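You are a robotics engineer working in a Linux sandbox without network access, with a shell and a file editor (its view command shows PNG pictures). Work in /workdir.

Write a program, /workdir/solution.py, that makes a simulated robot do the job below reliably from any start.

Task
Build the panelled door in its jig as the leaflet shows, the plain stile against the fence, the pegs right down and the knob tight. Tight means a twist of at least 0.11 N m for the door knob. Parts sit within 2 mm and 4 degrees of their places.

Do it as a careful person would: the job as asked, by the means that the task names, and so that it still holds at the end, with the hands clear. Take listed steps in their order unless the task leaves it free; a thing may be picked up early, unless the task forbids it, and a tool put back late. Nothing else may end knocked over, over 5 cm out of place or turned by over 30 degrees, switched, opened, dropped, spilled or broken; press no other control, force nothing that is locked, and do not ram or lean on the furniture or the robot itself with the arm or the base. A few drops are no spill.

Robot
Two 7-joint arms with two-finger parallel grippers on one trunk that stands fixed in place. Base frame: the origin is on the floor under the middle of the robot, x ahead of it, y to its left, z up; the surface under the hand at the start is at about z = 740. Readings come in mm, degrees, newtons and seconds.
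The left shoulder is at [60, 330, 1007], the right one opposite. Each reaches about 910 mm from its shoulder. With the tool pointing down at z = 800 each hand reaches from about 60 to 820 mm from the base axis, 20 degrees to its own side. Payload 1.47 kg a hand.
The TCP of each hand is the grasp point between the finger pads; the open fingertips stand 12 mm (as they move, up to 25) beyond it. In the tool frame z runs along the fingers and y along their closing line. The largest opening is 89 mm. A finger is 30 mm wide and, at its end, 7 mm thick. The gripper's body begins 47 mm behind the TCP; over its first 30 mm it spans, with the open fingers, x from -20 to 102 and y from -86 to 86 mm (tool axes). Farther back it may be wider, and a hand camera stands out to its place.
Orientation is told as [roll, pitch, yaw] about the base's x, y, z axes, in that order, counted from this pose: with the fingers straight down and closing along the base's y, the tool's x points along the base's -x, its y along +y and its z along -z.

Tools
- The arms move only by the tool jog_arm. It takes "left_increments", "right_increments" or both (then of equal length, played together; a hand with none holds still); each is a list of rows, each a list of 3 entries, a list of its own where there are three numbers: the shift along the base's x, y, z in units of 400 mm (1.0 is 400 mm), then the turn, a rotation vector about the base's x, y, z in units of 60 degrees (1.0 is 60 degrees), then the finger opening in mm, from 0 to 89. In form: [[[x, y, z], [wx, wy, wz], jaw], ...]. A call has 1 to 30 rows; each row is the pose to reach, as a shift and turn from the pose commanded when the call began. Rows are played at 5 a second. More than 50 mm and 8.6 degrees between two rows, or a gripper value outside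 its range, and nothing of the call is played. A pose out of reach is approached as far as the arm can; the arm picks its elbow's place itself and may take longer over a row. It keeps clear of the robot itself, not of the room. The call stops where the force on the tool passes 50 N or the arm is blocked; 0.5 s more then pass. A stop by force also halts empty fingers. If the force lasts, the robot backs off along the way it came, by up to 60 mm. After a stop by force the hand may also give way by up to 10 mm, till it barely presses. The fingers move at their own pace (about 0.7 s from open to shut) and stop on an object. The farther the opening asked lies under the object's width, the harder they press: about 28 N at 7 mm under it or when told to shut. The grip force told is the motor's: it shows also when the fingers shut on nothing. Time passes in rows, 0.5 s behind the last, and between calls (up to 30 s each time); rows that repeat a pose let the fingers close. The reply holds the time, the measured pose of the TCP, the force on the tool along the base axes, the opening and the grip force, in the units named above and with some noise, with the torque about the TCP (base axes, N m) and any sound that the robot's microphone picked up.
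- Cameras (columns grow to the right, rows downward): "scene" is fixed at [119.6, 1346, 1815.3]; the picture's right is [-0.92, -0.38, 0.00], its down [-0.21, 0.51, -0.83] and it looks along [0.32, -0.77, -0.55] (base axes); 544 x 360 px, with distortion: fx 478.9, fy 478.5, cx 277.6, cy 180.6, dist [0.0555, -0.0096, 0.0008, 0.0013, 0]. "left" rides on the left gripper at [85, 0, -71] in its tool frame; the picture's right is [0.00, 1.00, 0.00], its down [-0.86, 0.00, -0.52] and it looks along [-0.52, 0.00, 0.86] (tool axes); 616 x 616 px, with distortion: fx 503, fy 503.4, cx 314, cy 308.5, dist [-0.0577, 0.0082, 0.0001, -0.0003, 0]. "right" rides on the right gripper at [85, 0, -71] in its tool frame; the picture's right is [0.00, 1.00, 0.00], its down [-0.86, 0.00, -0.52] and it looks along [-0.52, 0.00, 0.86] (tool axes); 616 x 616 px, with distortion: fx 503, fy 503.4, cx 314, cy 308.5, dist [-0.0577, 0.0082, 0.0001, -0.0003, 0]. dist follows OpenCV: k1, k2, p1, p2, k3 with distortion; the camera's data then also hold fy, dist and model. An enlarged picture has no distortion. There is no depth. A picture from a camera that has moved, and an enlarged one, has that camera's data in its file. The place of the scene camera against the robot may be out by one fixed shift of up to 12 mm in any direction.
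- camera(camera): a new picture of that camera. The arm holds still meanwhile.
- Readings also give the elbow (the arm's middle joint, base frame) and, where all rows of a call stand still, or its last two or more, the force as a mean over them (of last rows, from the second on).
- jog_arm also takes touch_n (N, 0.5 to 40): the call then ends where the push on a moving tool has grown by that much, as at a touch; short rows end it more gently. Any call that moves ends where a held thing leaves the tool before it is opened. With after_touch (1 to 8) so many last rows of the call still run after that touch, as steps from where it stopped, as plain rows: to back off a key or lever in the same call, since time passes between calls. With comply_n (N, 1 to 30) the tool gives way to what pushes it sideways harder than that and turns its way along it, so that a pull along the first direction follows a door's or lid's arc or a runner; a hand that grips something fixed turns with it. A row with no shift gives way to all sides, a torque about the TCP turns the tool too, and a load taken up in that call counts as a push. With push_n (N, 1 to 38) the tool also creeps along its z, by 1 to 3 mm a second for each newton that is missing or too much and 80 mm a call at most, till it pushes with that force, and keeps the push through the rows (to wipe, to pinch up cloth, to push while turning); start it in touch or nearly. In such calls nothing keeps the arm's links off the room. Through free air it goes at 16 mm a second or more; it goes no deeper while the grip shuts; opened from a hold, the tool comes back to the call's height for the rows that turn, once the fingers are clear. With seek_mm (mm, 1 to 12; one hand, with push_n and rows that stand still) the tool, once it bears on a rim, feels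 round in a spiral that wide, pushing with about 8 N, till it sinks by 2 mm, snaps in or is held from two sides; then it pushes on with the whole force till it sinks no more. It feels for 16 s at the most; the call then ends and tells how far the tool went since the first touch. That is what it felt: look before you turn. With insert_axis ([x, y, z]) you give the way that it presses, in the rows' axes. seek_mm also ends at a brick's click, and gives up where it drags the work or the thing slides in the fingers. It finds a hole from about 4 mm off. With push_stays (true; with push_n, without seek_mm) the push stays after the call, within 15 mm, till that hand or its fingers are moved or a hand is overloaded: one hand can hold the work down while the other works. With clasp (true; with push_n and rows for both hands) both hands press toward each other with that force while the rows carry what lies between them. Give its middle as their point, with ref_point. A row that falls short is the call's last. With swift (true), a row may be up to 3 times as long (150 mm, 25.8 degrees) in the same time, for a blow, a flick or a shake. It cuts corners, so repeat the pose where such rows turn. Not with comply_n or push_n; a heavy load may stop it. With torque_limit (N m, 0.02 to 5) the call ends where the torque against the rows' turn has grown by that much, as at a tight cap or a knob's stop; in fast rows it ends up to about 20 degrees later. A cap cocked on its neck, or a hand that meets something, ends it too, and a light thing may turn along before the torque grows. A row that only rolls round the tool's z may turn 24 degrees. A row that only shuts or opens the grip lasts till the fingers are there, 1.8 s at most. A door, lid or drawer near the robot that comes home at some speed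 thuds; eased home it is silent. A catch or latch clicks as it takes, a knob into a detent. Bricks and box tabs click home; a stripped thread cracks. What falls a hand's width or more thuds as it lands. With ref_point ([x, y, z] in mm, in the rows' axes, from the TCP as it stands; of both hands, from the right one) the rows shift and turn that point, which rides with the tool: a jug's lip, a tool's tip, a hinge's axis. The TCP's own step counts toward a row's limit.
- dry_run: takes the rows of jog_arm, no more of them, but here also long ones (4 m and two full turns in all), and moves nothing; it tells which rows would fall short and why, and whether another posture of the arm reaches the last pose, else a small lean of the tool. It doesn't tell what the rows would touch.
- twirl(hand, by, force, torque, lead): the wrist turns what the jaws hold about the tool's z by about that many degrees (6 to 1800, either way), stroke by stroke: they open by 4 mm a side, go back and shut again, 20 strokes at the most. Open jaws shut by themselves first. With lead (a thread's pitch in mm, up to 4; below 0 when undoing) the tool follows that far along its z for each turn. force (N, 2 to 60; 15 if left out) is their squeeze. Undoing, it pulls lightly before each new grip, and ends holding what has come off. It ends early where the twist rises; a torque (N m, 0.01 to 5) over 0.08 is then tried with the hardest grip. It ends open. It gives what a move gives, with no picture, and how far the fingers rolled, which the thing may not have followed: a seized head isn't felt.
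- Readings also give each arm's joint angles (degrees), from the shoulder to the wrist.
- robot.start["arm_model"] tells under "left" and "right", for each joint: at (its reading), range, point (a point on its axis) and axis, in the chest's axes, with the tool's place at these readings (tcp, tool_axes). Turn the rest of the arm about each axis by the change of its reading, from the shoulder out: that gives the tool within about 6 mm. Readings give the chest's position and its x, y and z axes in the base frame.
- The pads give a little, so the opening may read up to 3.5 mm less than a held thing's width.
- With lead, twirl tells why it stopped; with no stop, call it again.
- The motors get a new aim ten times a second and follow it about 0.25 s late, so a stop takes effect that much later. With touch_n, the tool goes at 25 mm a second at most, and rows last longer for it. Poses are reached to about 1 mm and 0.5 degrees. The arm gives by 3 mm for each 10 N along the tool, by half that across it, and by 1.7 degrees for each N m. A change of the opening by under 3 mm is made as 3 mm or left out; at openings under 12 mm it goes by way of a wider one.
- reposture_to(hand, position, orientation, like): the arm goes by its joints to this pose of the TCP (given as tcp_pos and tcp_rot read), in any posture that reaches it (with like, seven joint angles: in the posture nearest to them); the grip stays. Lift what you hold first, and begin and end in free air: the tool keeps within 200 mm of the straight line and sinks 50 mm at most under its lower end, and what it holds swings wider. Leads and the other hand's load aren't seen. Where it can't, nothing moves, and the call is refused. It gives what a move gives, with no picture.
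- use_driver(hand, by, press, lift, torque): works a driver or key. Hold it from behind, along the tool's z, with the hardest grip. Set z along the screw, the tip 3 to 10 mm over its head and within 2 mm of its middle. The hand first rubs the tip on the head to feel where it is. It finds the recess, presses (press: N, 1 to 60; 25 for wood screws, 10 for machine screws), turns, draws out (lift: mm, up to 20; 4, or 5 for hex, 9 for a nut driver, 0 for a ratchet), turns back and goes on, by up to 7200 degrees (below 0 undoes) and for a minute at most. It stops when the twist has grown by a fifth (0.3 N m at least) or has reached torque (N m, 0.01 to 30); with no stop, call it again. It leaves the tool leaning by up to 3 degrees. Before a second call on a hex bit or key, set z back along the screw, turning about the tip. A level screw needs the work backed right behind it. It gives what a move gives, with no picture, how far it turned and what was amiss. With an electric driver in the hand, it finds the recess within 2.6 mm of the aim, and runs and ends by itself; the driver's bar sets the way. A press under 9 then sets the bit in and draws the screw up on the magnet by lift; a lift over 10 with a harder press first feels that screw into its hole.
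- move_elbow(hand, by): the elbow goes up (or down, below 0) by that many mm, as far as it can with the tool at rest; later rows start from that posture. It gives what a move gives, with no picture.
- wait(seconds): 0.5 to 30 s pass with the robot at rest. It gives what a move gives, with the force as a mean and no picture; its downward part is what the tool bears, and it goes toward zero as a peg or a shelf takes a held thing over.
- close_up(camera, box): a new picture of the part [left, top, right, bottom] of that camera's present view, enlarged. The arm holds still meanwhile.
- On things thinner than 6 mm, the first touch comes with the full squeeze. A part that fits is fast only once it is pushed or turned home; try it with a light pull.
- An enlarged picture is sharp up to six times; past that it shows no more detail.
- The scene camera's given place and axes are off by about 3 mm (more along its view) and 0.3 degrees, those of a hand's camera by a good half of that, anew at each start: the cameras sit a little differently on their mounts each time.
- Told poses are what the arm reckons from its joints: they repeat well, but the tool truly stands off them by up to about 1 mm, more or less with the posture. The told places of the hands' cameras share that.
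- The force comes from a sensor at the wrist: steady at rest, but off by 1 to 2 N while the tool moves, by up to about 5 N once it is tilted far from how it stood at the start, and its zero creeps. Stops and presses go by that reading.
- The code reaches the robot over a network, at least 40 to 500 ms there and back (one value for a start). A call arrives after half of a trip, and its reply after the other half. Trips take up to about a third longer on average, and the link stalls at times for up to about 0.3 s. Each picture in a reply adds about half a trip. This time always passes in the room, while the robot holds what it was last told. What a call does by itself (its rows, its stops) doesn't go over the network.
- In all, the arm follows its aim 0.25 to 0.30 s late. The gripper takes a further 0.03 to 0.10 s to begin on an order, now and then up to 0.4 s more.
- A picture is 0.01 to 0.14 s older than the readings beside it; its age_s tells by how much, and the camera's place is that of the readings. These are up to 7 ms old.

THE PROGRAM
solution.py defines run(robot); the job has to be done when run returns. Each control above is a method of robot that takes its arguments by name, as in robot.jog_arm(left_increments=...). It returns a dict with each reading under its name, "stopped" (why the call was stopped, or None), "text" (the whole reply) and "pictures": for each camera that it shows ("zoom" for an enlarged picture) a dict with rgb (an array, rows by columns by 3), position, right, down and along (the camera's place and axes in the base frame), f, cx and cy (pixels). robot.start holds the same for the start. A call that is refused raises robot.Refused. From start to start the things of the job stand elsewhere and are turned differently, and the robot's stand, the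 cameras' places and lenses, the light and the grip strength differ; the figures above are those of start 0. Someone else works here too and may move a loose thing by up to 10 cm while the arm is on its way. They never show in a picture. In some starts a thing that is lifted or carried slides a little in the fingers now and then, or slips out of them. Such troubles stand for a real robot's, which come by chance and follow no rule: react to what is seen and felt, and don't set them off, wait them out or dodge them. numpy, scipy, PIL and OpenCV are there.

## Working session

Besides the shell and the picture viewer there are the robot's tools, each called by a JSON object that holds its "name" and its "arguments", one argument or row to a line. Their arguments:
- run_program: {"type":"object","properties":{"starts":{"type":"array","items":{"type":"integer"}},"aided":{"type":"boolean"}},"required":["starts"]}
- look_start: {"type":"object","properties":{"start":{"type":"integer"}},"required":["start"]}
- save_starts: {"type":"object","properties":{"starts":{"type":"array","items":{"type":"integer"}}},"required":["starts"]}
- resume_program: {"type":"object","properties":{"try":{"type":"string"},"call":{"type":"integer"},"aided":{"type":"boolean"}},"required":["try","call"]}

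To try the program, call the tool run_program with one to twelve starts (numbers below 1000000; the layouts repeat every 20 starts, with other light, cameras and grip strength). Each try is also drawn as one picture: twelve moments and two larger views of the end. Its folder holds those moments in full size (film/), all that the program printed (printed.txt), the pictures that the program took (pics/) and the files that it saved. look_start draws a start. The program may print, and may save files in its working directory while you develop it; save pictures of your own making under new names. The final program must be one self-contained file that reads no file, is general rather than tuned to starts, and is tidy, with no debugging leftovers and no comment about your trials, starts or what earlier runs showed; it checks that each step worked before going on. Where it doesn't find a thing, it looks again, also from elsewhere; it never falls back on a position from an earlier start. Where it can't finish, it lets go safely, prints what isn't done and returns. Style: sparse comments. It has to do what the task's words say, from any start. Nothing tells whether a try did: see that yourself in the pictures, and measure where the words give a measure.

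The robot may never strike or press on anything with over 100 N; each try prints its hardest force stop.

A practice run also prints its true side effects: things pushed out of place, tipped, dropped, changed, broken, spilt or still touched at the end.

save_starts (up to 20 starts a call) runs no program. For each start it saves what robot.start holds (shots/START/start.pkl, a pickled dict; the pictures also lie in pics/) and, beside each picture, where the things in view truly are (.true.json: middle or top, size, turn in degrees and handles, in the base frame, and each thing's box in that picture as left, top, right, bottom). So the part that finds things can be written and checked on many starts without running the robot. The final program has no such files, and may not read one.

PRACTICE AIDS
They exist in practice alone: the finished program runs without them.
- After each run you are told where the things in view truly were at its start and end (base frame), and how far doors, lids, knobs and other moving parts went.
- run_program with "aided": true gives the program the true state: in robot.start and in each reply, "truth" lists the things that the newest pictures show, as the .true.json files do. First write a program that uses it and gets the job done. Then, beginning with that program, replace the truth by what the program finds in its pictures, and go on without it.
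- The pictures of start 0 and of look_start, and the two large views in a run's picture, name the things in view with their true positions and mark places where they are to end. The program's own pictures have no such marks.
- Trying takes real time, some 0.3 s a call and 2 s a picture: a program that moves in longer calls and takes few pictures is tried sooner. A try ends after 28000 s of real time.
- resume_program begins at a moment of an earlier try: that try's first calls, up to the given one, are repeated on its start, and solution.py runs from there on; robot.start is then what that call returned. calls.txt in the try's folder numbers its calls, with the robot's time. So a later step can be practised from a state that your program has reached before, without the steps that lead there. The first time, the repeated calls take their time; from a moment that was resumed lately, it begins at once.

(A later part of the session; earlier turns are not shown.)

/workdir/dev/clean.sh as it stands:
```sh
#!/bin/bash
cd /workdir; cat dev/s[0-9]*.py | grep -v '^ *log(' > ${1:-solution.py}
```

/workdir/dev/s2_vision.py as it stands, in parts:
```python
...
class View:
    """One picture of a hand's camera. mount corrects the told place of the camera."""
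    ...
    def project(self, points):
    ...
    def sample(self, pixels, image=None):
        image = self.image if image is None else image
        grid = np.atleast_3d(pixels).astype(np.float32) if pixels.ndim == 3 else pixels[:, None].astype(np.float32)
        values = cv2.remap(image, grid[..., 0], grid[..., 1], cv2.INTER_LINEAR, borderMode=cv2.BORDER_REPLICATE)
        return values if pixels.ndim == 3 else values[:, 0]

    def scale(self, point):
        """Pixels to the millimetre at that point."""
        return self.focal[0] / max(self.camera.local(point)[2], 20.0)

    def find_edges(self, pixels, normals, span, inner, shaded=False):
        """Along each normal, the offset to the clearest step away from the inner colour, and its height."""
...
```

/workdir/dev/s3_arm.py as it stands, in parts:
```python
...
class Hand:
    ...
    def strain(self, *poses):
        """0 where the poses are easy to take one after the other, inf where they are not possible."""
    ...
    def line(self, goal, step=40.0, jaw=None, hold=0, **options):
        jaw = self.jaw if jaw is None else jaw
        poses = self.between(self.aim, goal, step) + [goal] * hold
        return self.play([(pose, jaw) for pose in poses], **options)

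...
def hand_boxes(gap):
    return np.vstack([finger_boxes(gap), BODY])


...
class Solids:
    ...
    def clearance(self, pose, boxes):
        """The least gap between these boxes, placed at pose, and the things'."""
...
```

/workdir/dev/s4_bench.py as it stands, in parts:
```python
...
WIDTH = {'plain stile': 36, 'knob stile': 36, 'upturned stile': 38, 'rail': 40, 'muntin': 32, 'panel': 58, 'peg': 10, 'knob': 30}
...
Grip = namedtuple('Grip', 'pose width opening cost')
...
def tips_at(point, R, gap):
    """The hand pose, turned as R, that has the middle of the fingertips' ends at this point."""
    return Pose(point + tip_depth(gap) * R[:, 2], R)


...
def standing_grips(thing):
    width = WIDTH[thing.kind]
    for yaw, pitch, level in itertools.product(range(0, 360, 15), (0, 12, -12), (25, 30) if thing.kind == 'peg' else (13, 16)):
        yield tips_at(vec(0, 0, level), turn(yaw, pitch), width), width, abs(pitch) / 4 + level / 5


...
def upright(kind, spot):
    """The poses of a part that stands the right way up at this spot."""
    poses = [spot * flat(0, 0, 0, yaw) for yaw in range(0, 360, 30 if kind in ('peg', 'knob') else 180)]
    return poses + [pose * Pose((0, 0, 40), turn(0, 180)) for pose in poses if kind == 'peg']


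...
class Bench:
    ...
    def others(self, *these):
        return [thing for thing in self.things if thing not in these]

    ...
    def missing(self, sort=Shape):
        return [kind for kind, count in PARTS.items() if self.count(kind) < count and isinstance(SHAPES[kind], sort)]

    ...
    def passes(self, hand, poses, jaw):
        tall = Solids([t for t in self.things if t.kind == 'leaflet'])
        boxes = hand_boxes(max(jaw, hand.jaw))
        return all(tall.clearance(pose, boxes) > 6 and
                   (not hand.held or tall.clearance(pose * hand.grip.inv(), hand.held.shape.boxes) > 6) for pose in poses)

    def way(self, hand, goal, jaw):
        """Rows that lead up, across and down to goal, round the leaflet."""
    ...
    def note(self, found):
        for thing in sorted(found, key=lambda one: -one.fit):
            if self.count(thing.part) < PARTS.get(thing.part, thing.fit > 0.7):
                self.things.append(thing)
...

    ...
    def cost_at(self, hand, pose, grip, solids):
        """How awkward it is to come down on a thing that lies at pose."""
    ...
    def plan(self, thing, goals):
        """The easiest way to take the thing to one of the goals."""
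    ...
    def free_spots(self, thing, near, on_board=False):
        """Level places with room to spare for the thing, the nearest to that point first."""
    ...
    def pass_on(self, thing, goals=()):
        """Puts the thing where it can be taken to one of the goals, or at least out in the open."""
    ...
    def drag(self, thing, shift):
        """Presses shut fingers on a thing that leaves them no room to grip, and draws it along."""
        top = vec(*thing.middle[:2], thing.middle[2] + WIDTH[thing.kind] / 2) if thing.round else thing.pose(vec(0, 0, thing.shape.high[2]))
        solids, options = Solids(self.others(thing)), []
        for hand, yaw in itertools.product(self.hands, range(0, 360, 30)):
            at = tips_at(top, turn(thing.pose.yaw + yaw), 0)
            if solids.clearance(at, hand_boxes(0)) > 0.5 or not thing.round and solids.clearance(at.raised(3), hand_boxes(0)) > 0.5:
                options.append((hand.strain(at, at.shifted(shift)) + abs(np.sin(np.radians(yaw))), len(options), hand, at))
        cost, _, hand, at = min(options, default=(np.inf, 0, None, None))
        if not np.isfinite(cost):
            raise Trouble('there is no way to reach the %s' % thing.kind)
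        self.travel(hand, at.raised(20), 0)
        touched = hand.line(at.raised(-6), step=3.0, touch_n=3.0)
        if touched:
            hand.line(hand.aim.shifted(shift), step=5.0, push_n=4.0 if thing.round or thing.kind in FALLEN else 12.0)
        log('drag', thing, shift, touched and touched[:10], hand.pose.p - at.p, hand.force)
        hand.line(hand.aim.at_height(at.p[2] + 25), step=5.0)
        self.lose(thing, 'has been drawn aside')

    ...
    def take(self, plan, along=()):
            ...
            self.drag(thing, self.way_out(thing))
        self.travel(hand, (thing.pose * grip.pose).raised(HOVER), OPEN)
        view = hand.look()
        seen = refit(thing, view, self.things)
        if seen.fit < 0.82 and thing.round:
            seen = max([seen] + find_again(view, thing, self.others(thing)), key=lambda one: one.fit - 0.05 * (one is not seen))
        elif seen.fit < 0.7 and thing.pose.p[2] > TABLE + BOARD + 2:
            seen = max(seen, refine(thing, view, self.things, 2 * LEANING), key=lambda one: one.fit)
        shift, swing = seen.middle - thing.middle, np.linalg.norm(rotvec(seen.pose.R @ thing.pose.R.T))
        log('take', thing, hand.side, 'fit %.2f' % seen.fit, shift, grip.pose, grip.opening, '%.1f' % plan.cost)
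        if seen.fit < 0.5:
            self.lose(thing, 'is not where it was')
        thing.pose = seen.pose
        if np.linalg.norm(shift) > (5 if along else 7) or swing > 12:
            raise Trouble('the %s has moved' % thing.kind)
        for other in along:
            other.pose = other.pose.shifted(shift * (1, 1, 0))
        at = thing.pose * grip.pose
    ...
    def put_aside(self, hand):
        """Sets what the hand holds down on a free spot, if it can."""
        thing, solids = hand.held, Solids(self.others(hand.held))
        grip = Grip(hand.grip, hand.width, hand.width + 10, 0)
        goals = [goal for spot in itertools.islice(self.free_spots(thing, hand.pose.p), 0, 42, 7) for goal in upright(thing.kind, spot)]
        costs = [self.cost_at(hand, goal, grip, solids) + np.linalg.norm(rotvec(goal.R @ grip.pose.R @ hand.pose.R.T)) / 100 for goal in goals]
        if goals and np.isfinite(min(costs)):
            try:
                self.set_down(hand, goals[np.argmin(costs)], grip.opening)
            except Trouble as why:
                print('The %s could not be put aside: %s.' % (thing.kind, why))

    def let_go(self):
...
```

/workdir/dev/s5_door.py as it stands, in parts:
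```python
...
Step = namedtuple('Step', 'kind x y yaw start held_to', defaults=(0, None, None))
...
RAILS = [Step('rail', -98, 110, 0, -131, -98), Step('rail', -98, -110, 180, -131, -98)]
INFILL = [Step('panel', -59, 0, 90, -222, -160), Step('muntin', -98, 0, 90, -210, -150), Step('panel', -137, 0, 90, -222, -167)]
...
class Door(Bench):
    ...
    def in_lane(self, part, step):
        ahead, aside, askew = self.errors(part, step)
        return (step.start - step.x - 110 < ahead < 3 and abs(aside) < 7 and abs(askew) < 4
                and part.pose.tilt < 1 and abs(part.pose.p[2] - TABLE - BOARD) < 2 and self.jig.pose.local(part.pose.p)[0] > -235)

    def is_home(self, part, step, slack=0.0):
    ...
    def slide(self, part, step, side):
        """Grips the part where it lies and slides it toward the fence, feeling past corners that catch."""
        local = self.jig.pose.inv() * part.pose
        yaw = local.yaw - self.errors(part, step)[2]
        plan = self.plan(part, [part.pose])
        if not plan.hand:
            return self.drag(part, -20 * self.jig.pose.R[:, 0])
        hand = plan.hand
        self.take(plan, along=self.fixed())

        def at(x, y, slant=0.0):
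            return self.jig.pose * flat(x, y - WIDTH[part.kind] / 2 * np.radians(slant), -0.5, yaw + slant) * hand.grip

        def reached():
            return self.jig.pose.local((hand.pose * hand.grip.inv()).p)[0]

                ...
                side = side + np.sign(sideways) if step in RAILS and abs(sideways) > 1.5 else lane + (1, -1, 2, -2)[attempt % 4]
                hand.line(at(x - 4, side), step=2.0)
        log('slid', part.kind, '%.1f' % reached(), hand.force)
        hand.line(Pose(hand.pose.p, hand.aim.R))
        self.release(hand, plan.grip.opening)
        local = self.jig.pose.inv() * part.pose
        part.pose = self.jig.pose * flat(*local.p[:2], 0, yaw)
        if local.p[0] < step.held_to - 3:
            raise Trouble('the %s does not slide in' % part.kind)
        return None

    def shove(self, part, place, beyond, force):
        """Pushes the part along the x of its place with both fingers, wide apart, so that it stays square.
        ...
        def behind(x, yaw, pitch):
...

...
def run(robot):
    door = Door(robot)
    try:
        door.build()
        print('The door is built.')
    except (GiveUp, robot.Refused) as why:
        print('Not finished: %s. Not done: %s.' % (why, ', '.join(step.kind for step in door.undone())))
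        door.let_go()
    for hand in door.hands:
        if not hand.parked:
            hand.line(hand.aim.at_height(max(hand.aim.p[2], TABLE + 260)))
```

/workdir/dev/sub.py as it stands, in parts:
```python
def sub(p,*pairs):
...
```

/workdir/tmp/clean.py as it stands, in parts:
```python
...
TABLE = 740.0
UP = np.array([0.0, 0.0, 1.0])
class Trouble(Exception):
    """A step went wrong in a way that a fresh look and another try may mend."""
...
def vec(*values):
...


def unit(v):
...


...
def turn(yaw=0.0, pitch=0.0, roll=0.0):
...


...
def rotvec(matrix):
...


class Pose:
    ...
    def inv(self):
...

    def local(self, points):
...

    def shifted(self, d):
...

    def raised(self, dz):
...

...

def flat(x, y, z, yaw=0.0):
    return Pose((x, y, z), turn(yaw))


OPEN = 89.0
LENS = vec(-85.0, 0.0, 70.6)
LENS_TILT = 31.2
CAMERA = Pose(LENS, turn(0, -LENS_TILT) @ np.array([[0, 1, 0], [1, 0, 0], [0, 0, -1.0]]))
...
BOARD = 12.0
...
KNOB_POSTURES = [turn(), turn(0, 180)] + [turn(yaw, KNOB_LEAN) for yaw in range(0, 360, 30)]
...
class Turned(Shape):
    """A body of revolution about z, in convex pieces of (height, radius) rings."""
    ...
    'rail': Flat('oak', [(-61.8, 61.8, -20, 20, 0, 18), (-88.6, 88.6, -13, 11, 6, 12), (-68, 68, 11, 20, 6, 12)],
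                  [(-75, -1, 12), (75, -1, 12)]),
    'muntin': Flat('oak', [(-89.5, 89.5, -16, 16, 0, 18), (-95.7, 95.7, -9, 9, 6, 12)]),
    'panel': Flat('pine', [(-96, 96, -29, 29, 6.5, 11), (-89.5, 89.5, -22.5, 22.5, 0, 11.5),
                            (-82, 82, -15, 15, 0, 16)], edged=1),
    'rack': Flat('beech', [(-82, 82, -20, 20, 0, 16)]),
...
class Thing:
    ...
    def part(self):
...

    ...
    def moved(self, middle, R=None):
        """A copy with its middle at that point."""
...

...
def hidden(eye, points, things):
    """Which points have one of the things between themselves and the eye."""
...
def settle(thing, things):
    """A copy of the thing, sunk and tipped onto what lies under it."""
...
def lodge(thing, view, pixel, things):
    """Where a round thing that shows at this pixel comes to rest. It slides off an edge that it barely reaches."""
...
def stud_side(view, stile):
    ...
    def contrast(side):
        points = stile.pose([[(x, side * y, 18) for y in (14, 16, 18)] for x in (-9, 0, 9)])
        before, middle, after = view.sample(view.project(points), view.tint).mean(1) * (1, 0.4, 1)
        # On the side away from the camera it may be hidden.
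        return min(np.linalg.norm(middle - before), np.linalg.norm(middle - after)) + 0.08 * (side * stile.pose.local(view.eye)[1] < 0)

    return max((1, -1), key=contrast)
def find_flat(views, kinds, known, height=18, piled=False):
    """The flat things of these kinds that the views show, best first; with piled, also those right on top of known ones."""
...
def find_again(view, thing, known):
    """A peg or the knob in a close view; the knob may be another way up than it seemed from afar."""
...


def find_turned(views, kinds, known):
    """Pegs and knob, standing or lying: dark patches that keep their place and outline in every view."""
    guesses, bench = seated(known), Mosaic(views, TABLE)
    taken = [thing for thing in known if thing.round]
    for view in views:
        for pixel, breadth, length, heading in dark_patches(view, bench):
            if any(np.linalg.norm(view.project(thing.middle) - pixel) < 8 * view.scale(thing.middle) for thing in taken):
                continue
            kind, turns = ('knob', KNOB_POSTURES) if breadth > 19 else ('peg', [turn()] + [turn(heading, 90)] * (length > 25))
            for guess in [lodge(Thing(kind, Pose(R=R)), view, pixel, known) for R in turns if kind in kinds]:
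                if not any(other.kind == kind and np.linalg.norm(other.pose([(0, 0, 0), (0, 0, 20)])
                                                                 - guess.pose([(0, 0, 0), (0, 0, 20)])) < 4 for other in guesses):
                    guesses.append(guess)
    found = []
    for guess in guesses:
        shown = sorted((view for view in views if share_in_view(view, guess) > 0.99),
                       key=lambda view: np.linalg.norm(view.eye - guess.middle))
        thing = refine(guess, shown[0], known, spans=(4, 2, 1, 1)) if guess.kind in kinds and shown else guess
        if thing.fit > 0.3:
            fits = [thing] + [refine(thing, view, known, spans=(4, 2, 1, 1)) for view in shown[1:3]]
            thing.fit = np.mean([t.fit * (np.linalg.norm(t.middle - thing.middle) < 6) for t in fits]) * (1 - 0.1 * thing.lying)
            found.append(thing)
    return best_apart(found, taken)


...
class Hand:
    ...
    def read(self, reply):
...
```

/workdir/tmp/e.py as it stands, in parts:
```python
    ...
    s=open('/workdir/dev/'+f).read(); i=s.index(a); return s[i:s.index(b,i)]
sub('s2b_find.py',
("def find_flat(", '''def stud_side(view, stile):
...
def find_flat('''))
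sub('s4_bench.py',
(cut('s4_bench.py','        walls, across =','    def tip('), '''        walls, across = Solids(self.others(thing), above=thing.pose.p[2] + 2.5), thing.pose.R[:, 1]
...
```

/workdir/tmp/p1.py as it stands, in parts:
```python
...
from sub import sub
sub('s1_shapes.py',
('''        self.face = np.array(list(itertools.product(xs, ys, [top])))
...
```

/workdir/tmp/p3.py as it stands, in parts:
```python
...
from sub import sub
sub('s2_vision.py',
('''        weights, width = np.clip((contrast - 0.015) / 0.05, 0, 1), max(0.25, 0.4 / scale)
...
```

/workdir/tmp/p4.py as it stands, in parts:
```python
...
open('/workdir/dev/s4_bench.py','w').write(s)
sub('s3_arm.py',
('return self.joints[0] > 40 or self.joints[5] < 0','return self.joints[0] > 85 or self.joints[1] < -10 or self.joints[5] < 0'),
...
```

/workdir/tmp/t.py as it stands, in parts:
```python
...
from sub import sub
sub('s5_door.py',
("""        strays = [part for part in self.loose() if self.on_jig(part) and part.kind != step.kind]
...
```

```bash
cd /workdir; for d in runs/048_*; do echo "== ${d#runs/}"; grep -E "refit|Trying|gone|SHORT|drag|pass on|could not|keeps its" $d/printed.txt | cut -c1-190; done
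```

```text
== 048_start134
refit rack (543.1, -397.2, 740.0 | yaw 141.3, tilt 0.0) 0.57 rack (559.4, -410.3, 740.0 | yaw 141.3, tilt 0.0) 0.64
refit rack (592.9, 13.7, 761.0 | yaw 90.0, tilt 0.0) 0.39 rack (592.9, 25.7, 761.0 | yaw 90.0, tilt 0.0) 0.51
refit rack (592.9, 13.7, 761.0 | yaw 90.0, tilt 0.0) 0.39 rack (592.9, 25.7, 761.0 | yaw 90.0, tilt 0.0) 0.51
Trying again: the muntin is no longer between the fingers.
== 048_start139
refit rail (588.4, -229.2, 740.0 | yaw 173.1, tilt 0.0) 0.65 rail (588.4, -229.2, 740.0 | yaw -7.0, tilt 0.0) 0.98
refit rail (556.4, 263.3, 740.0 | yaw 171.6, tilt 0.0) 0.37 rail (577.5, 260.2, 740.0 | yaw -8.4, tilt 0.0) 0.42
refit rack (640.0, -33.6, 761.0 | yaw 90.0, tilt 0.0) 0.42 rack (640.0, -21.1, 761.0 | yaw 90.0, tilt 0.0) 0.53
refit rack (640.0, -33.6, 761.0 | yaw 90.0, tilt 0.0) 0.42 rack (640.0, -21.1, 761.0 | yaw 90.0, tilt 0.0) 0.53
refit muntin (585.6, -232.9, 740.0 | yaw 173.1, tilt 0.0) 0.49 muntin (589.5, -233.4, 740.0 | yaw 173.1, tilt 0.0) 0.54
refit plain stile (596.0, -157.9, 740.0 | yaw 177.6, tilt 0.0) 0.89 plain stile (596.1, -157.9, 740.0 | yaw -2.4, tilt 0.0) 1.00
refit plain stile (602.3, 255.0, 740.0 | yaw 171.7, tilt 0.0) 0.81 plain stile (602.3, 255.0, 740.0 | yaw -8.3, tilt 0.0) 1.00
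Trying again: the peg is no longer between the fingers.
pass on peg (497.6, 440.7, 745.0 | yaw 127.1, tilt 90.0)
Trying again: the peg is no longer between the fingers.
pass on peg (492.3, 242.9, 745.0 | yaw 92.2, tilt 90.0)
== 048_start144
refit rail (542.7, 228.4, 740.0 | yaw 177.4, tilt 0.0) 0.63 rail (542.7, 228.4, 740.0 | yaw -2.6, tilt 0.0) 0.95
refit muntin (503.8, 155.7, 740.0 | yaw 6.7, tilt 0.0) 0.71 muntin (528.9, 158.6, 740.0 | yaw 6.7, tilt 0.0) 0.79
refit rack (494.1, -533.3, 740.0 | yaw 170.4, tilt 0.0) 0.52 rack (488.4, -532.3, 740.0 | yaw 170.4, tilt 0.0) 0.57
refit rack (469.0, -529.1, 740.0 | yaw 170.3, tilt 0.0) 0.51 rack (488.4, -532.3, 740.0 | yaw 170.4, tilt 0.0) 0.57
== 048_start145
refit plain stile (437.8, -171.1, 740.0 | yaw 3.3, tilt 0.0) 0.89 plain stile (437.9, -171.1, 740.0 | yaw -176.7, tilt 0.0) 1.00
refit rail (507.6, 264.5, 740.0 | yaw 179.3, tilt 0.0) 0.51 rail (518.3, 264.4, 740.0 | yaw -0.7, tilt 0.0) 0.55
== 048_start146
refit rack (550.6, 302.4, 740.0 | yaw 19.6, tilt 0.0) 0.45 rack (569.6, 309.1, 740.0 | yaw 19.6, tilt 0.0) 0.53
refit panel (607.1, 507.7, 740.0 | yaw 80.0, tilt 0.0) 0.64 panel (603.4, 487.1, 740.0 | yaw 80.0, tilt 0.0) 0.73
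refit plain stile (478.2, 207.2, 740.0 | yaw 176.5, tilt 0.0) 0.80 plain stile (478.2, 207.2, 740.0 | yaw -3.5, tilt 0.0) 1.00
refit plain stile (489.5, -179.3, 740.0 | yaw -0.6, tilt 0.0) 0.84 plain stile (488.5, -179.4, 740.0 | yaw 179.2, tilt 0.0) 0.92
refit rail (520.1, -289.9, 740.0 | yaw 3.7, tilt 0.0) 0.72 rail (520.2, -290.0, 740.0 | yaw -176.2, tilt 0.0) 0.94
refit rail (521.9, 208.8, 740.0 | yaw 176.6, tilt 0.0) 0.39 rail (543.9, 207.5, 740.0 | yaw 176.6, tilt 0.0) 0.46
== 048_start147
refit rack (494.2, 338.3, 740.0 | yaw 0.8, tilt 0.0) 0.47 rack (514.9, 338.6, 740.0 | yaw 0.8, tilt 0.0) 0.54
refit plain stile (619.7, -177.0, 740.0 | yaw 178.9, tilt 0.0) 0.88 plain stile (619.7, -177.0, 740.0 | yaw -1.1, tilt 0.0) 1.00
refit rail (625.7, -455.7, 740.0 | yaw 170.2, tilt 0.0) 0.65 rail (625.7, -455.7, 740.0 | yaw -9.7, tilt 0.0) 0.99
refit rail (494.1, 338.0, 740.0 | yaw 0.9, tilt 0.0) 0.41 rail (512.3, 338.3, 740.0 | yaw 0.9, tilt 0.0) 0.98
refit plain stile (502.2, 271.0, 740.0 | yaw -0.3, tilt 0.0) 0.76 plain stile (441.2, 271.4, 740.0 | yaw -0.3, tilt 0.0) 0.98
Trying again: the plain stile has moved.
== 048_start148
refit muntin (503.4, 202.5, 740.0 | yaw 171.6, tilt 0.0) 0.73 muntin (486.4, 205.0, 740.0 | yaw 171.6, tilt 0.0) 0.79
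refit rack (361.7, -493.3, 740.0 | yaw 156.1, tilt 0.0) 0.63 rack (376.3, -499.8, 740.0 | yaw 156.1, tilt 0.0) 0.69
refit rack (485.2, -279.4, 740.0 | yaw 175.5, tilt 0.0) 0.45 rack (506.4, -281.1, 740.0 | yaw 175.5, tilt 0.0) 0.50
refit rack (473.0, 210.7, 740.0 | yaw 171.5, tilt 0.0) 0.52 rack (480.1, 209.7, 740.0 | yaw 171.5, tilt 0.0) 0.70
refit rail (499.3, 278.8, 740.0 | yaw 177.7, tilt 0.0) 0.63 rail (499.3, 278.8, 740.0 | yaw -2.2, tilt 0.0) 0.93
refit rail (593.0, 193.2, 740.0 | yaw 171.6, tilt 0.0) 0.46 rail (593.1, 193.2, 740.0 | yaw -8.4, tilt 0.0) 0.52
refit rail (479.3, 210.1, 740.0 | yaw 171.5, tilt 0.0) 0.37 rail (459.6, 213.0, 740.0 | yaw -8.5, tilt 0.0) 0.46
refit rail (572.3, 196.3, 740.0 | yaw 171.5, tilt 0.0) 0.40 rail (593.1, 193.2, 740.0 | yaw -8.4, tilt 0.0) 0.52
Trying again: the rail is no longer between the fingers.
Trying again: the peg is no longer between the fingers.
== 048_start149
refit rail (619.5, -233.5, 740.0 | yaw 1.5, tilt 0.0) 0.68 rail (619.6, -233.5, 740.0 | yaw -178.5, tilt 0.0) 0.89
refit rail (480.8, -164.4, 740.0 | yaw 177.7, tilt 0.0) 0.36 rail (465.9, -163.8, 740.0 | yaw 177.7, tilt 0.0) 0.42
refit rack (615.6, 336.3, 740.0 | yaw 0.2, tilt 0.0) 0.43 rack (635.6, 336.3, 740.0 | yaw 0.2, tilt 0.0) 0.49
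refit muntin (625.9, 335.3, 740.0 | yaw 4.1, tilt 0.0) 0.34 muntin (625.9, 334.5, 740.0 | yaw 3.5, tilt 0.0) 0.44
refit muntin (539.5, -170.7, 740.0 | yaw 177.7, tilt 0.0) 0.71 muntin (564.5, -171.7, 740.0 | yaw 177.8, tilt 0.0) 0.79
refit plain stile (524.1, -168.1, 740.0 | yaw 177.7, tilt 0.0) 0.78 plain stile (524.9, -168.1, 740.0 | yaw -2.3, tilt 0.0) 0.98
Trying again: the panel is no longer between the fingers.
Trying again: the peg is no longer between the fingers.
pass on peg (537.3, 210.1, 745.0 | yaw 90.9, tilt 90.0)
== 048_start150
refit rail (678.2, -324.5, 740.0 | yaw 7.6, tilt 0.0) 0.69 rail (678.2, -324.5, 740.0 | yaw -172.4, tilt 0.0) 0.94
refit rail (599.3, -542.3, 740.0 | yaw 141.9, tilt 0.0) 0.36 rail (618.9, -557.9, 740.0 | yaw 141.8, tilt 0.0) 0.41
refit rack (652.6, 230.1, 740.0 | yaw 2.9, tilt 0.0) 0.43 rack (671.5, 231.1, 740.0 | yaw 2.9, tilt 0.0) 0.54
refit rack (660.3, -327.6, 740.0 | yaw 7.6, tilt 0.0) 0.48 rack (680.1, -324.9, 740.0 | yaw 7.7, tilt 0.0) 0.58
== 048_start151
refit plain stile (603.2, -382.1, 740.0 | yaw 86.4, tilt 0.0) 0.46 plain stile (603.4, -379.5, 740.0 | yaw -93.6, tilt 0.0) 0.54
refit plain stile (605.8, -362.3, 740.0 | yaw 85.5, tilt 0.0) 0.41 plain stile (603.4, -379.5, 740.0 | yaw -93.6, tilt 0.0) 0.54
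refit muntin (646.1, 343.3, 740.0 | yaw 6.3, tilt 0.0) 0.27 muntin (661.4, 347.4, 740.0 | yaw 1.5, tilt 0.0) 0.58
refit rack (637.4, 343.3, 740.0 | yaw 1.5, tilt 0.0) 0.40 rack (656.1, 343.7, 740.0 | yaw 1.4, tilt 0.0) 0.50
refit rack (555.9, -248.1, 740.0 | yaw 175.3, tilt 0.0) 0.44 rack (550.7, -247.6, 740.0 | yaw 175.3, tilt 0.0) 0.53
== 048_start152
refit muntin (379.5, 73.9, 740.0 | yaw 87.3, tilt 0.0) 0.34 muntin (379.1, 63.7, 740.0 | yaw 87.3, tilt 0.0) 0.41
refit rack (383.5, 82.7, 740.0 | yaw 87.4, tilt 0.0) 0.54 rack (382.7, 65.6, 740.0 | yaw 87.4, tilt 0.0) 0.61
refit rack (613.0, 377.4, 740.0 | yaw 3.0, tilt 0.0) 0.47 rack (632.5, 378.5, 740.0 | yaw 3.0, tilt 0.0) 0.56
refit rack (495.6, 312.7, 740.0 | yaw 177.2, tilt 0.0) 0.37 rack (492.5, 312.9, 740.0 | yaw 177.2, tilt 0.0) 0.45
refit plain stile (539.8, 308.8, 740.0 | yaw 177.2, tilt 0.0) 0.80 plain stile (539.8, 308.8, 740.0 | yaw -2.8, tilt 0.0) 0.95
refit plain stile (558.8, -130.8, 740.0 | yaw 18.3, tilt 0.0) 0.84 plain stile (558.9, -130.8, 740.0 | yaw -161.7, tilt 0.0) 0.96
refit rail (631.4, 378.3, 740.0 | yaw 3.1, tilt 0.0) 0.62 rail (631.2, 378.2, 740.0 | yaw -177.0, tilt 0.0) 0.88
Trying again: the rail is no longer between the fingers.
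refit rail on edge (595.2, 355.9, 740.0 | yaw 159.6, tilt 0.0) 0.32 rail on edge (597.3, 362.8, 740.0 | yaw 167.5, tilt 0.0) 0.40
refit rail on edge (604.2, 380.4, 740.0 | yaw 166.9, tilt 0.0) 0.70 rail on edge (623.0, 376.0, 740.0 | yaw 167.0, tilt 0.0) 0.87
refit rail on edge (646.5, 368.4, 740.0 | yaw 161.3, tilt 0.0) 0.42 rail on edge (628.4, 374.8, 740.0 | yaw 167.0, tilt 0.0) 0.87
== 048_start153
refit plain stile (655.9, -153.8, 740.0 | yaw 179.1, tilt 0.0) 0.89 plain stile (655.7, -153.8, 740.0 | yaw -0.9, tilt 0.0) 1.00
refit muntin (483.7, 253.6, 740.0 | yaw 5.6, tilt 0.0) 0.34 muntin (475.7, 255.7, 740.0 | yaw 8.9, tilt 0.0) 0.46
refit rack (591.4, -219.9, 740.0 | yaw 178.6, tilt 0.0) 0.42 rack (584.1, -219.7, 740.0 | yaw 178.6, tilt 0.0) 0.54
Trying again: the plain stile is no longer between the fingers.
Trying again: the plain stile is not where it was.
refit plain stile on edge (579.1, 274.9, 740.0 | yaw 13.5, tilt 0.0) 0.32 plain stile on edge (579.6, 273.7, 740.0 | yaw 15.6, tilt 0.0) 0.39
```

```bash
cd /workdir; cat > dev/lint.py <<'E'
import ast,sys,re,collections
src=open(sys.argv[1]).read(); T=ast.parse(src)
loads=collections.Counter(n.id for n in ast.walk(T) if isinstance(n,ast.Name) and isinstance(n.ctx,ast.Load))
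attrs=collections.Counter(n.attr for n in ast.walk(T) if isinstance(n,ast.Attribute) and isinstance(n.ctx,ast.Load))
for n in ast.walk(T):
    if isinstance(n,(ast.FunctionDef,ast.ClassDef)) and not n.name.startswith('__') and not loads[n.name]+attrs[n.name]: print('unused def',n.name)
    if isinstance(n,ast.Attribute) and isinstance(n.ctx,ast.Store) and not attrs[n.attr]: print('unused attr',n.attr)
    if isinstance(n,(ast.Import,ast.ImportFrom)):
        for a in n.names:
            if not loads[a.asname or a.name]: print('unused import',a.name)
    if isinstance(n,ast.FunctionDef):
        L={m.id for m in ast.walk(n) if isinstance(m,ast.Name) and isinstance(m.ctx,ast.Load)}
        S={m.id for m in ast.walk(n) if isinstance(m,ast.Name) and isinstance(m.ctx,ast.Store)}|{a.arg for a in n.args.args}
        for s in S-L-{'_','self'}: print('unused local',n.name,s)
for n in T.body:
    if isinstance(n,ast.Assign):
        for m in ast.walk(n):
            if isinstance(m,ast.Name) and isinstance(m.ctx,ast.Store) and not loads[m.id] and m.id!='_': print('unused global',m.id)
import builtins
defined={n.name for n in ast.walk(T) if isinstance(n,(ast.FunctionDef,ast.ClassDef))}|{n.id for n in ast.walk(T) if isinstance(n,ast.Name) and isinstance(n.ctx,ast.Store)}|{n.arg for n in ast.walk(T) if isinstance(n,ast.arg)}|{(a.asname or a.name) for n in ast.walk(T) if isinstance(n,(ast.Import,ast.ImportFrom)) for a in n.names}|{n.name for n in ast.walk(T) if isinstance(n,ast.ExceptHandler)}|set(dir(builtins))
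print('undefined',set(loads)-defined)
print('long',[(i+1,len(l)) for i,l in enumerate(src.splitlines()) if len(l)>120].__len__(), max(map(len,src.splitlines())))
E
dev/clean.sh tmp/clean.py; python dev/lint.py tmp/clean.py; awk 'length>120{print FILENAME":"FNR": "$0}' tmp/clean.py | cut -c14-
```

```text
undefined set()
long 42 143
198:     'stud': Turned('steel', [[(0.5, 2.8), (11, 2.8), (12, 2.2)]], [(-3, 3, -3, 3, 0, 12)], [(0, 0, z) for z in (3, 6, 9)]),
386:             for point, normal in zip(ring[i] * (1 - f) + np.roll(ring, -1, 0)[i] * f, unit(sides[i])[:, ::-1] * (1, -1)):
451:         offsets, contrast = view.find_edges(pixels, normals, max(span * scale, 1.5), inner, thing.shape.stuff == 'walnut')
474:     """Refines a loose thing. A flat part shows much the same edges if it lies farther along its length, or end for end."""
487:     middle, rim = (view.sample(view.project(knob.pose([radius * turn(angle)[:, 0] for angle in range(0, 360, 45)]))).sum(1)
708:         return min(np.linalg.norm(middle - before), np.linalg.norm(middle - after)) + 0.08 * (side * stile.pose.local(view.eye)[1] < 0)
714:     """The flat things of these kinds that the views show, best first; with piled, also those right on top of known ones."""
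739:     return [thing for thing in find_flat(views, names, known, 38) if thing.fit > 0.7 and thing.pose.tilt < 5] if names else []
800:     guesses = [settle(Thing('knob', Pose(R=R)).moved(thing.middle), known) for R in KNOB_POSTURES if thing.kind == 'knob']
810:             if any(np.linalg.norm(view.project(thing.middle) - pixel) < 8 * view.scale(thing.middle) for thing in taken):
812:             kind, turns = ('knob', KNOB_POSTURES) if breadth > 19 else ('peg', [turn()] + [turn(heading, 90)] * (length > 25))
815:                                                                  - guess.pose([(0, 0, 0), (0, 0, 20)])) < 4 for other in guesses):
824:             thing.fit = np.mean([t.fit * (np.linalg.norm(t.middle - thing.middle) < 6) for t in fits]) * (1 - 0.1 * thing.lying)
849:         view = View(self.robot.camera(camera=self.side)['pictures'][self.side], self.pose, self.gap, self.mount, self.green)
995:         theirs = np.abs(np.einsum('nmi,mij->nmj', between, self.axes)) - self.halves - np.einsum('mij,ni->nmj', cross, half)
1008: WIDTH = {'plain stile': 36, 'knob stile': 36, 'upturned stile': 38, 'rail': 40, 'muntin': 32, 'panel': 58, 'peg': 10, 'knob': 30}
1024:     for along, yaw, pitch, level in itertools.product(range(-reach, reach + 1, 16), (0, 180), (0, 10, -10, 20, -20), levels):
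1039:     for yaw, pitch, level in itertools.product(range(0, 360, 15), (0, 12, -12), (25, 30) if thing.kind == 'peg' else (13, 16)):
1054:         yield level * tips_at(tips, R, width), width, abs(lean) / 30 + abs(aside) / 8 + 1.5 * dips.index(dip) + (yaw % 180 > 0)
1063:     return sorted((Grip(pose, width, width + play, cost + price) for pose, width, cost in ways for play, price in ((12, 0), (6, 1))),
1115:                    (not hand.held or tall.clearance(pose * hand.grip.inv(), hand.held.shape.boxes) > 6) for pose in poses)
1136:             here = np.argmin([np.linalg.norm(pose.p - hand.pose.p) + np.linalg.norm(rotvec(pose.R.T @ hand.pose.R)) for pose, _ in rows])
1186:         for hand, yaw, slant, distance in itertools.product(self.hands, range(0, 360, 30), (0, 10, 22), least * vec(1, 1.2, 1.45, 1.8)):
1223:             self.note([thing for thing in find_flat(views, self.missing(Flat), self.things, 30, piled=True) if thing.fit > 0.6])
1302:         spots = self.jig.pose([(x, y, 0) for x in range(-182 if thing.round else -222, 0, 20) for y in range(-480, 481, 20)])
1303:         for spot, yaw in itertools.product(sorted(spots, key=lambda spot: np.linalg.norm(spot[:2] - near[:2])), (0, 90)):
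1362:             if min(rooms) > min(rooms[0], 0) - 2 and min(now[0], -230) <= x <= max(now[0], 55) and abs(y) <= max(abs(now[1]), 480):
1370:         top = vec(*thing.middle[:2], thing.middle[2] + WIDTH[thing.kind] / 2) if thing.round else thing.pose(vec(0, 0, thing.shape.high[2]))
1374:             if solids.clearance(at, hand_boxes(0)) > 0.5 or not thing.round and solids.clearance(at.raised(3), hand_boxes(0)) > 0.5:
1375:                 options.append((hand.strain(at, at.shifted(shift)) + abs(np.sin(np.radians(yaw))), len(options), hand, at))
1440:             seen = max([seen] + find_again(view, thing, self.others(thing)), key=lambda one: one.fit - 0.05 * (one is not seen))
1483:         goals = [goal for spot in itertools.islice(self.free_spots(thing, hand.pose.p), 0, 42, 7) for goal in upright(thing.kind, spot)]
1484:         costs = [self.cost_at(hand, goal, grip, solids) + np.linalg.norm(rotvec(goal.R @ grip.pose.R @ hand.pose.R.T)) / 100 for goal in goals]
1513: INFILL = [Step('panel', -59, 0, 90, -222, -160), Step('muntin', -98, 0, 90, -210, -150), Step('panel', -137, 0, 90, -222, -167)]
1542:                 and part.pose.tilt < 1 and abs(part.pose.p[2] - TABLE - BOARD) < 2 and self.jig.pose.local(part.pose.p)[0] > -235)
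1585:         parts.sort(key=lambda part: np.linalg.norm(part.pose.p - goals[0].p) - 300 * bool(self.plan(part, [part.pose]).hand))
1598:             goals = [self.jig.pose * flat(step.start, step.y, 0, step.yaw + half) for half in (0, 180)[:1 + (step in INFILL)]]
1669:                 side = side + np.sign(sideways) if step in RAILS and abs(sideways) > 1.5 else lane + (1, -1, 2, -2)[attempt % 4]
1693:             room = min(solids.clearance(pose, hand_boxes(OPEN)) for pose in (first, behind(-half - 2, yaw, pitch), first.raised(30)))
1709:         short = self.shove(part, self.jig.pose * flat(step.x, 0, 0), 9 * (step not in INFILL[1:]), min(14.0 + 4 * self.pushes[step], 26.0))
1850:             hand, at = min(options, key=lambda pair: pair[0].strain(pair[1]) + np.linalg.norm(pair[0].aim.p - pair[1].p) / 500)
1853:             at = at.shifted((seen.pose.p - knob.pose.p) * (seen.fit > 0.5) - (aside + 0.6 * np.sign(aside)) * self.jig.pose.R[:, 1])
```

```bash
cd /workdir/dev; python - <<'E'
from sub import sub
sub('s1_shapes.py',
("""    'stud': Turned('steel', [[(0.5, 2.8), (11, 2.8), (12, 2.2)]], [(-3, 3, -3, 3, 0, 12)], [(0, 0, z) for z in (3, 6, 9)]),
""","""    'stud': Turned('steel', [[(0.5, 2.8), (11, 2.8), (12, 2.2)]], [(-3, 3, -3, 3, 0, 12)],
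                   [(0, 0, z) for z in (3, 6, 9)]),
"""),
("""                  [(-75, -1, 12), (75, -1, 12)]),""","""                 [(-75, -1, 12), (75, -1, 12)]),"""),
("""                            (-82, 82, -15, 15, 0, 16)], edged=1),""","""                           (-82, 82, -15, 15, 0, 16)], edged=1),"""))
sub('s2_vision.py',
("""            for point, normal in zip(ring[i] * (1 - f) + np.roll(ring, -1, 0)[i] * f, unit(sides[i])[:, ::-1] * (1, -1)):
""","""            rim = ring[i] * (1 - f) + np.roll(ring, -1, 0)[i] * f
            for point, normal in zip(rim, unit(sides[i])[:, ::-1] * (1, -1)):
"""),
("""        offsets, contrast = view.find_edges(pixels, normals, max(span * scale, 1.5), inner, thing.shape.stuff == 'walnut')
""","""        offsets, contrast = view.find_edges(pixels, normals, max(span * scale, 1.5), inner,
                                            shaded=thing.shape.stuff == 'walnut')
"""),
('''"""Refines a loose thing. A flat part shows much the same edges if it lies farther along its length, or end for end."""''',
 '''"""Refines a loose thing. A flat part shows much the same edges if it lies farther along, or end for end."""'''),
("""    middle, rim = (view.sample(view.project(knob.pose([radius * turn(angle)[:, 0] for angle in range(0, 360, 45)]))).sum(1)
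                   for radius in (1.5, 6.5))
""","""    ring = np.array([turn(angle)[:, 0] for angle in range(0, 360, 45)])
    middle, rim = (view.sample(view.project(knob.pose(radius * ring))).sum(1) for radius in (1.5, 6.5))
"""))
sub('s2b_find.py',
("""        # On the side away from the camera it may be hidden.
        return min(np.linalg.norm(middle - before), np.linalg.norm(middle - after)) + 0.08 * (side * stile.pose.local(view.eye)[1] < 0)
""","""        may_be_hidden = side * stile.pose.local(view.eye)[1] < 0
        return min(np.linalg.norm(middle - before), np.linalg.norm(middle - after)) + 0.08 * may_be_hidden
"""),
('''"""The flat things of these kinds that the views show, best first; with piled, also those right on top of known ones."""''',
 '''"""The flat things of these kinds in the views, best first; with piled, also those on top of known ones."""'''),
("""    return [thing for thing in find_flat(views, names, known, 38) if thing.fit > 0.7 and thing.pose.tilt < 5] if names else []
""","""    found = find_flat(views, names, known, 38) if names else []
    return [thing for thing in found if thing.fit > 0.7 and thing.pose.tilt < 5]
"""),
("""    guesses = [settle(Thing('knob', Pose(R=R)).moved(thing.middle), known) for R in KNOB_POSTURES if thing.kind == 'knob']
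""","""    postures = KNOB_POSTURES if thing.kind == 'knob' else []
    guesses = [settle(Thing('knob', Pose(R=R)).moved(thing.middle), known) for R in postures]
"""),
("""            if any(np.linalg.norm(view.project(thing.middle) - pixel) < 8 * view.scale(thing.middle) for thing in taken):
                continue
            kind, turns = ('knob', KNOB_POSTURES) if breadth > 19 else ('peg', [turn()] + [turn(heading, 90)] * (length > 25))
            for guess in [lodge(Thing(kind, Pose(R=R)), view, pixel, known) for R in turns if kind in kinds]:
                if not any(other.kind == kind and np.linalg.norm(other.pose([(0, 0, 0), (0, 0, 20)])
                                                                 - guess.pose([(0, 0, 0), (0, 0, 20)])) < 4 for other in guesses):
                    guesses.append(guess)
""","""            kind = 'knob' if breadth > 19 else 'peg'
            if kind not in kinds or any(np.linalg.norm(view.project(t.middle) - pixel) < 8 * view.scale(t.middle)
                                        for t in taken):
                continue
            for R in KNOB_POSTURES if kind == 'knob' else [turn()] + [turn(heading, 90)] * (length > 25):
                guess = lodge(Thing(kind, Pose(R=R)), view, pixel, known)
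                if not any(t.kind == kind and np.linalg.norm(t.pose(axis) - guess.pose(axis)) < 4 for t in guesses):
                    guesses.append(guess)
"""),
("""    taken = [thing for thing in known if thing.round]
""","""    taken, axis = [thing for thing in known if thing.round], [(0, 0, 0), (0, 0, 20)]
"""),
("""            thing.fit = np.mean([t.fit * (np.linalg.norm(t.middle - thing.middle) < 6) for t in fits]) * (1 - 0.1 * thing.lying)
""","""            thing.fit = np.mean([t.fit * (np.linalg.norm(t.middle - thing.middle) < 6) for t in fits])
            thing.fit *= 0.9 if thing.lying else 1
"""))
sub('s3_arm.py',
("""        view = View(self.robot.camera(camera=self.side)['pictures'][self.side], self.pose, self.gap, self.mount, self.green)
""","""        picture = self.robot.camera(camera=self.side)['pictures'][self.side]
        view = View(picture, self.pose, self.gap, self.mount, self.green)
"""),
("""        theirs = np.abs(np.einsum('nmi,mij->nmj', between, self.axes)) - self.halves - np.einsum('mij,ni->nmj', cross, half)
""","""        theirs = (np.abs(np.einsum('nmi,mij->nmj', between, self.axes)) - self.halves
                  - np.einsum('mij,ni->nmj', cross, half))
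"""))
sub('s4_bench.py',
("""'rail': 40, 'muntin': 32, 'panel': 58, 'peg': 10, 'knob': 30}""","""'rail': 40, 'muntin': 32, 'panel': 58,
         'peg': 10, 'knob': 30}"""),
("""    for along, yaw, pitch, level in itertools.product(range(-reach, reach + 1, 16), (0, 180), (0, 10, -10, 20, -20), levels):
""","""    places = range(-reach, reach + 1, 16)
    for along, yaw, pitch, level in itertools.product(places, (0, 180), (0, 10, -10, 20, -20), levels):
"""),
("""    width = WIDTH[thing.kind]
    for yaw, pitch, level in itertools.product(range(0, 360, 15), (0, 12, -12), (25, 30) if thing.kind == 'peg' else (13, 16)):
""","""    width, levels = WIDTH[thing.kind], (25, 30) if thing.kind == 'peg' else (13, 16)
    for yaw, pitch, level in itertools.product(range(0, 360, 15), (0, 12, -12), levels):
"""),
("""        yield level * tips_at(tips, R, width), width, abs(lean) / 30 + abs(aside) / 8 + 1.5 * dips.index(dip) + (yaw % 180 > 0)
""","""        cost = abs(lean) / 30 + abs(aside) / 8 + 1.5 * dips.index(dip) + (yaw % 180 > 0)
        yield level * tips_at(tips, R, width), width, cost
"""),
("""    return sorted((Grip(pose, width, width + play, cost + price) for pose, width, cost in ways for play, price in ((12, 0), (6, 1))),
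                  key=lambda grip: grip.cost)
""","""    return sorted((Grip(pose, width, width + play, cost + price) for pose, width, cost in ways
                   for play, price in ((12, 0), (6, 1))), key=lambda grip: grip.cost)
"""),
("""        return all(tall.clearance(pose, boxes) > 6 and
                   (not hand.held or tall.clearance(pose * hand.grip.inv(), hand.held.shape.boxes) > 6) for pose in poses)
""","""        return all(tall.clearance(pose, boxes) > 6
                   and (not hand.held or tall.clearance(pose * hand.grip.inv(), hand.held.shape.boxes) > 6)
                   for pose in poses)
"""),
("""            here = np.argmin([np.linalg.norm(pose.p - hand.pose.p) + np.linalg.norm(rotvec(pose.R.T @ hand.pose.R)) for pose, _ in rows])
""","""            here = np.argmin([np.linalg.norm(pose.p - hand.pose.p) + angle_between(pose, hand.pose) for pose, _ in rows])
"""),
("""        for hand, yaw, slant, distance in itertools.product(self.hands, range(0, 360, 30), (0, 10, 22), least * vec(1, 1.2, 1.45, 1.8)):
""","""        distances = least * vec(1, 1.2, 1.45, 1.8)
        for hand, yaw, slant, distance in itertools.product(self.hands, range(0, 360, 30), (0, 10, 22), distances):
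"""),
("""            self.note([thing for thing in find_flat(views, self.missing(Flat), self.things, 30, piled=True) if thing.fit > 0.6])
""","""            piled = find_flat(views, self.missing(Flat), self.things, 30, piled=True)
            self.note([thing for thing in piled if thing.fit > 0.6])
"""),
("""        spots = self.jig.pose([(x, y, 0) for x in range(-182 if thing.round else -222, 0, 20) for y in range(-480, 481, 20)])
        for spot, yaw in itertools.product(sorted(spots, key=lambda spot: np.linalg.norm(spot[:2] - near[:2])), (0, 90)):
""","""        grid = itertools.product(range(-182 if thing.round else -222, 0, 20), range(-480, 481, 20), [0])
        spots = sorted(self.jig.pose(list(grid)), key=lambda spot: np.linalg.norm(spot[:2] - near[:2]))
        for spot, yaw in itertools.product(spots, (0, 90)):
"""),
("""            if min(rooms) > min(rooms[0], 0) - 2 and min(now[0], -230) <= x <= max(now[0], 55) and abs(y) <= max(abs(now[1]), 480):
""","""            on_bench = min(now[0], -230) <= x <= max(now[0], 55) and abs(y) <= max(abs(now[1]), 480)
            if on_bench and min(rooms) > min(rooms[0], 0) - 2:
"""),
('''        """Presses shut fingers on a thing that leaves them no room to grip, and draws it along."""
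        top = vec(*thing.middle[:2], thing.middle[2] + WIDTH[thing.kind] / 2) if thing.round else thing.pose(vec(0, 0, thing.shape.high[2]))
''','''        """Presses shut fingers on a thing that they cannot grip, and draws it along. It then has to be found anew."""
        top = thing.middle + WIDTH[thing.kind] / 2 * UP if thing.round else thing.pose(thing.shape.high * UP)
'''),
("""            if solids.clearance(at, hand_boxes(0)) > 0.5 or not thing.round and solids.clearance(at.raised(3), hand_boxes(0)) > 0.5:
                options.append((hand.strain(at, at.shifted(shift)) + abs(np.sin(np.radians(yaw))), len(options), hand, at))
""","""            if any(solids.clearance(at.raised(dz), hand_boxes(0)) > 0.5 for dz in ((0,) if thing.round else (0, 3))):
                cost = hand.strain(at, at.shifted(shift)) + abs(np.sin(np.radians(yaw)))
                options.append((cost, len(options), hand, at))
"""),
("""        touched = hand.line(at.raised(-6), step=3.0, touch_n=3.0)
        if touched:
""","""        if hand.line(at.raised(-6), step=3.0, touch_n=3.0):
"""),
("""shift, touched and touched[:10], hand""","""shift, hand"""),
("""            seen = max([seen] + find_again(view, thing, self.others(thing)), key=lambda one: one.fit - 0.05 * (one is not seen))
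""","""            fits = [seen] + find_again(view, thing, self.others(thing))
            seen = max(fits, key=lambda one: one.fit + 0.05 * (one is fits[0]))
"""),
("""        shift, swing = seen.middle - thing.middle, np.linalg.norm(rotvec(seen.pose.R @ thing.pose.R.T))
""","""        shift, swing = seen.middle - thing.middle, angle_between(seen.pose, thing.pose)
"""),
("""        goals = [goal for spot in itertools.islice(self.free_spots(thing, hand.pose.p), 0, 42, 7) for goal in upright(thing.kind, spot)]
        costs = [self.cost_at(hand, goal, grip, solids) + np.linalg.norm(rotvec(goal.R @ grip.pose.R @ hand.pose.R.T)) / 100 for goal in goals]
""","""        spots = itertools.islice(self.free_spots(thing, hand.pose.p), 0, 42, 7)
        goals = [goal for spot in spots for goal in upright(thing.kind, spot)]
        costs = [self.cost_at(hand, goal, grip, solids) + angle_between(goal * grip.pose, hand.pose) / 100
                 for goal in goals]
"""))
sub('s0_head.py',("""def flat(x, y, z, yaw=0.0):
    return Pose((x, y, z), turn(yaw))
""","""def flat(x, y, z, yaw=0.0):
    return Pose((x, y, z), turn(yaw))


def angle_between(a, b):
    return np.linalg.norm(rotvec(a.R.T @ b.R))
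"""))
sub('s5_door.py',
("""Step('muntin', -98, 0, 90, -210, -150), Step('panel', -137""","""Step('muntin', -98, 0, 90, -210, -150),
          Step('panel', -137"""),
("""        return (step.start - step.x - 110 < ahead < 3 and abs(aside) < 7 and abs(askew) < 4
                and part.pose.tilt < 1 and abs(part.pose.p[2] - TABLE - BOARD) < 2 and self.jig.pose.local(part.pose.p)[0] > -235)
""","""        return (max(step.start - 110, -235) < step.x + ahead < step.x + 3 and abs(aside) < 7 and abs(askew) < 4
                and part.pose.tilt < 1 and abs(part.pose.p[2] - TABLE - BOARD) < 2)
"""),
("""        parts.sort(key=lambda part: np.linalg.norm(part.pose.p - goals[0].p) - 300 * bool(self.plan(part, [part.pose]).hand))
        self.pass_on(parts[0], goals)
""","""        self.pass_on(min(parts, key=lambda part: np.linalg.norm(part.pose.p - goals[0].p)
                         + 300 * (not self.plan(part, [part.pose]).hand)), goals)
"""),
("""            goals = [self.jig.pose * flat(step.start, step.y, 0, step.yaw + half) for half in (0, 180)[:1 + (step in INFILL)]]
""","""            yaws = (step.yaw, step.yaw + 180) if step in INFILL else (step.yaw,)
            goals = [self.jig.pose * flat(step.start, step.y, 0, yaw) for yaw in yaws]
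"""),
("""                side = side + np.sign(sideways) if step in RAILS and abs(sideways) > 1.5 else lane + (1, -1, 2, -2)[attempt % 4]
""","""                led = step in RAILS and abs(sideways) > 1.5
                side = side + np.sign(sideways) if led else lane + (1, -1, 2, -2)[attempt % 4]
"""),
("""            room = min(solids.clearance(pose, hand_boxes(OPEN)) for pose in (first, behind(-half - 2, yaw, pitch), first.raised(30)))
""","""            room = min(solids.clearance(pose, hand_boxes(OPEN))
                       for pose in (first.raised(30), first, behind(-half - 2, yaw, pitch)))
"""),
("""        short = self.shove(part, self.jig.pose * flat(step.x, 0, 0), 9 * (step not in INFILL[1:]), min(14.0 + 4 * self.pushes[step], 26.0))
""","""        beyond, force = 0 if step in INFILL[1:] else 9, min(14.0 + 4 * self.pushes[step], 26.0)
        short = self.shove(part, self.jig.pose * flat(step.x, 0, 0), beyond, force)
"""),
("""            hand, at = min(options, key=lambda pair: pair[0].strain(pair[1]) + np.linalg.norm(pair[0].aim.p - pair[1].p) / 500)
""","""            costs = [hand.strain(at) + np.linalg.norm(hand.aim.p - at.p) / 500 for hand, at in options]
            hand, at = options[np.argmin(costs)]
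"""),
("""            at = at.shifted((seen.pose.p - knob.pose.p) * (seen.fit > 0.5) - (aside + 0.6 * np.sign(aside)) * self.jig.pose.R[:, 1])
""","""            at = at.shifted((seen.pose.p - knob.pose.p) * (seen.fit > 0.5))
            at = at.shifted(-(aside + 0.6 * np.sign(aside)) * self.jig.pose.R[:, 1])
"""),
("""            return self.drag(part, -20 * self.jig.pose.R[:, 0])
""","""            self.drag(part, -20 * self.jig.pose.R[:, 0])
"""),
("""            raise Trouble('the %s does not slide in' % part.kind)
        return None
""","""            raise Trouble('the %s does not slide in' % part.kind)
"""),
("""            except Trouble as why:
                trouble = why
""","""            except (Trouble, self.robot.Refused, ValueError) as why:
                trouble = why
"""),
("""    except (GiveUp, robot.Refused) as why:""","""    except GiveUp as why:"""))
E
cd ..; dev/clean.sh tmp/clean.py; python dev/lint.py tmp/clean.py; awk 'length>120{print FILENAME":"FNR": "$0}' tmp/clean.py | cut -c14-
```

```text
undefined set()
long 1 121
1153:             here = np.argmin([np.linalg.norm(pose.p - hand.pose.p) + angle_between(pose, hand.pose) for pose, _ in rows])
```

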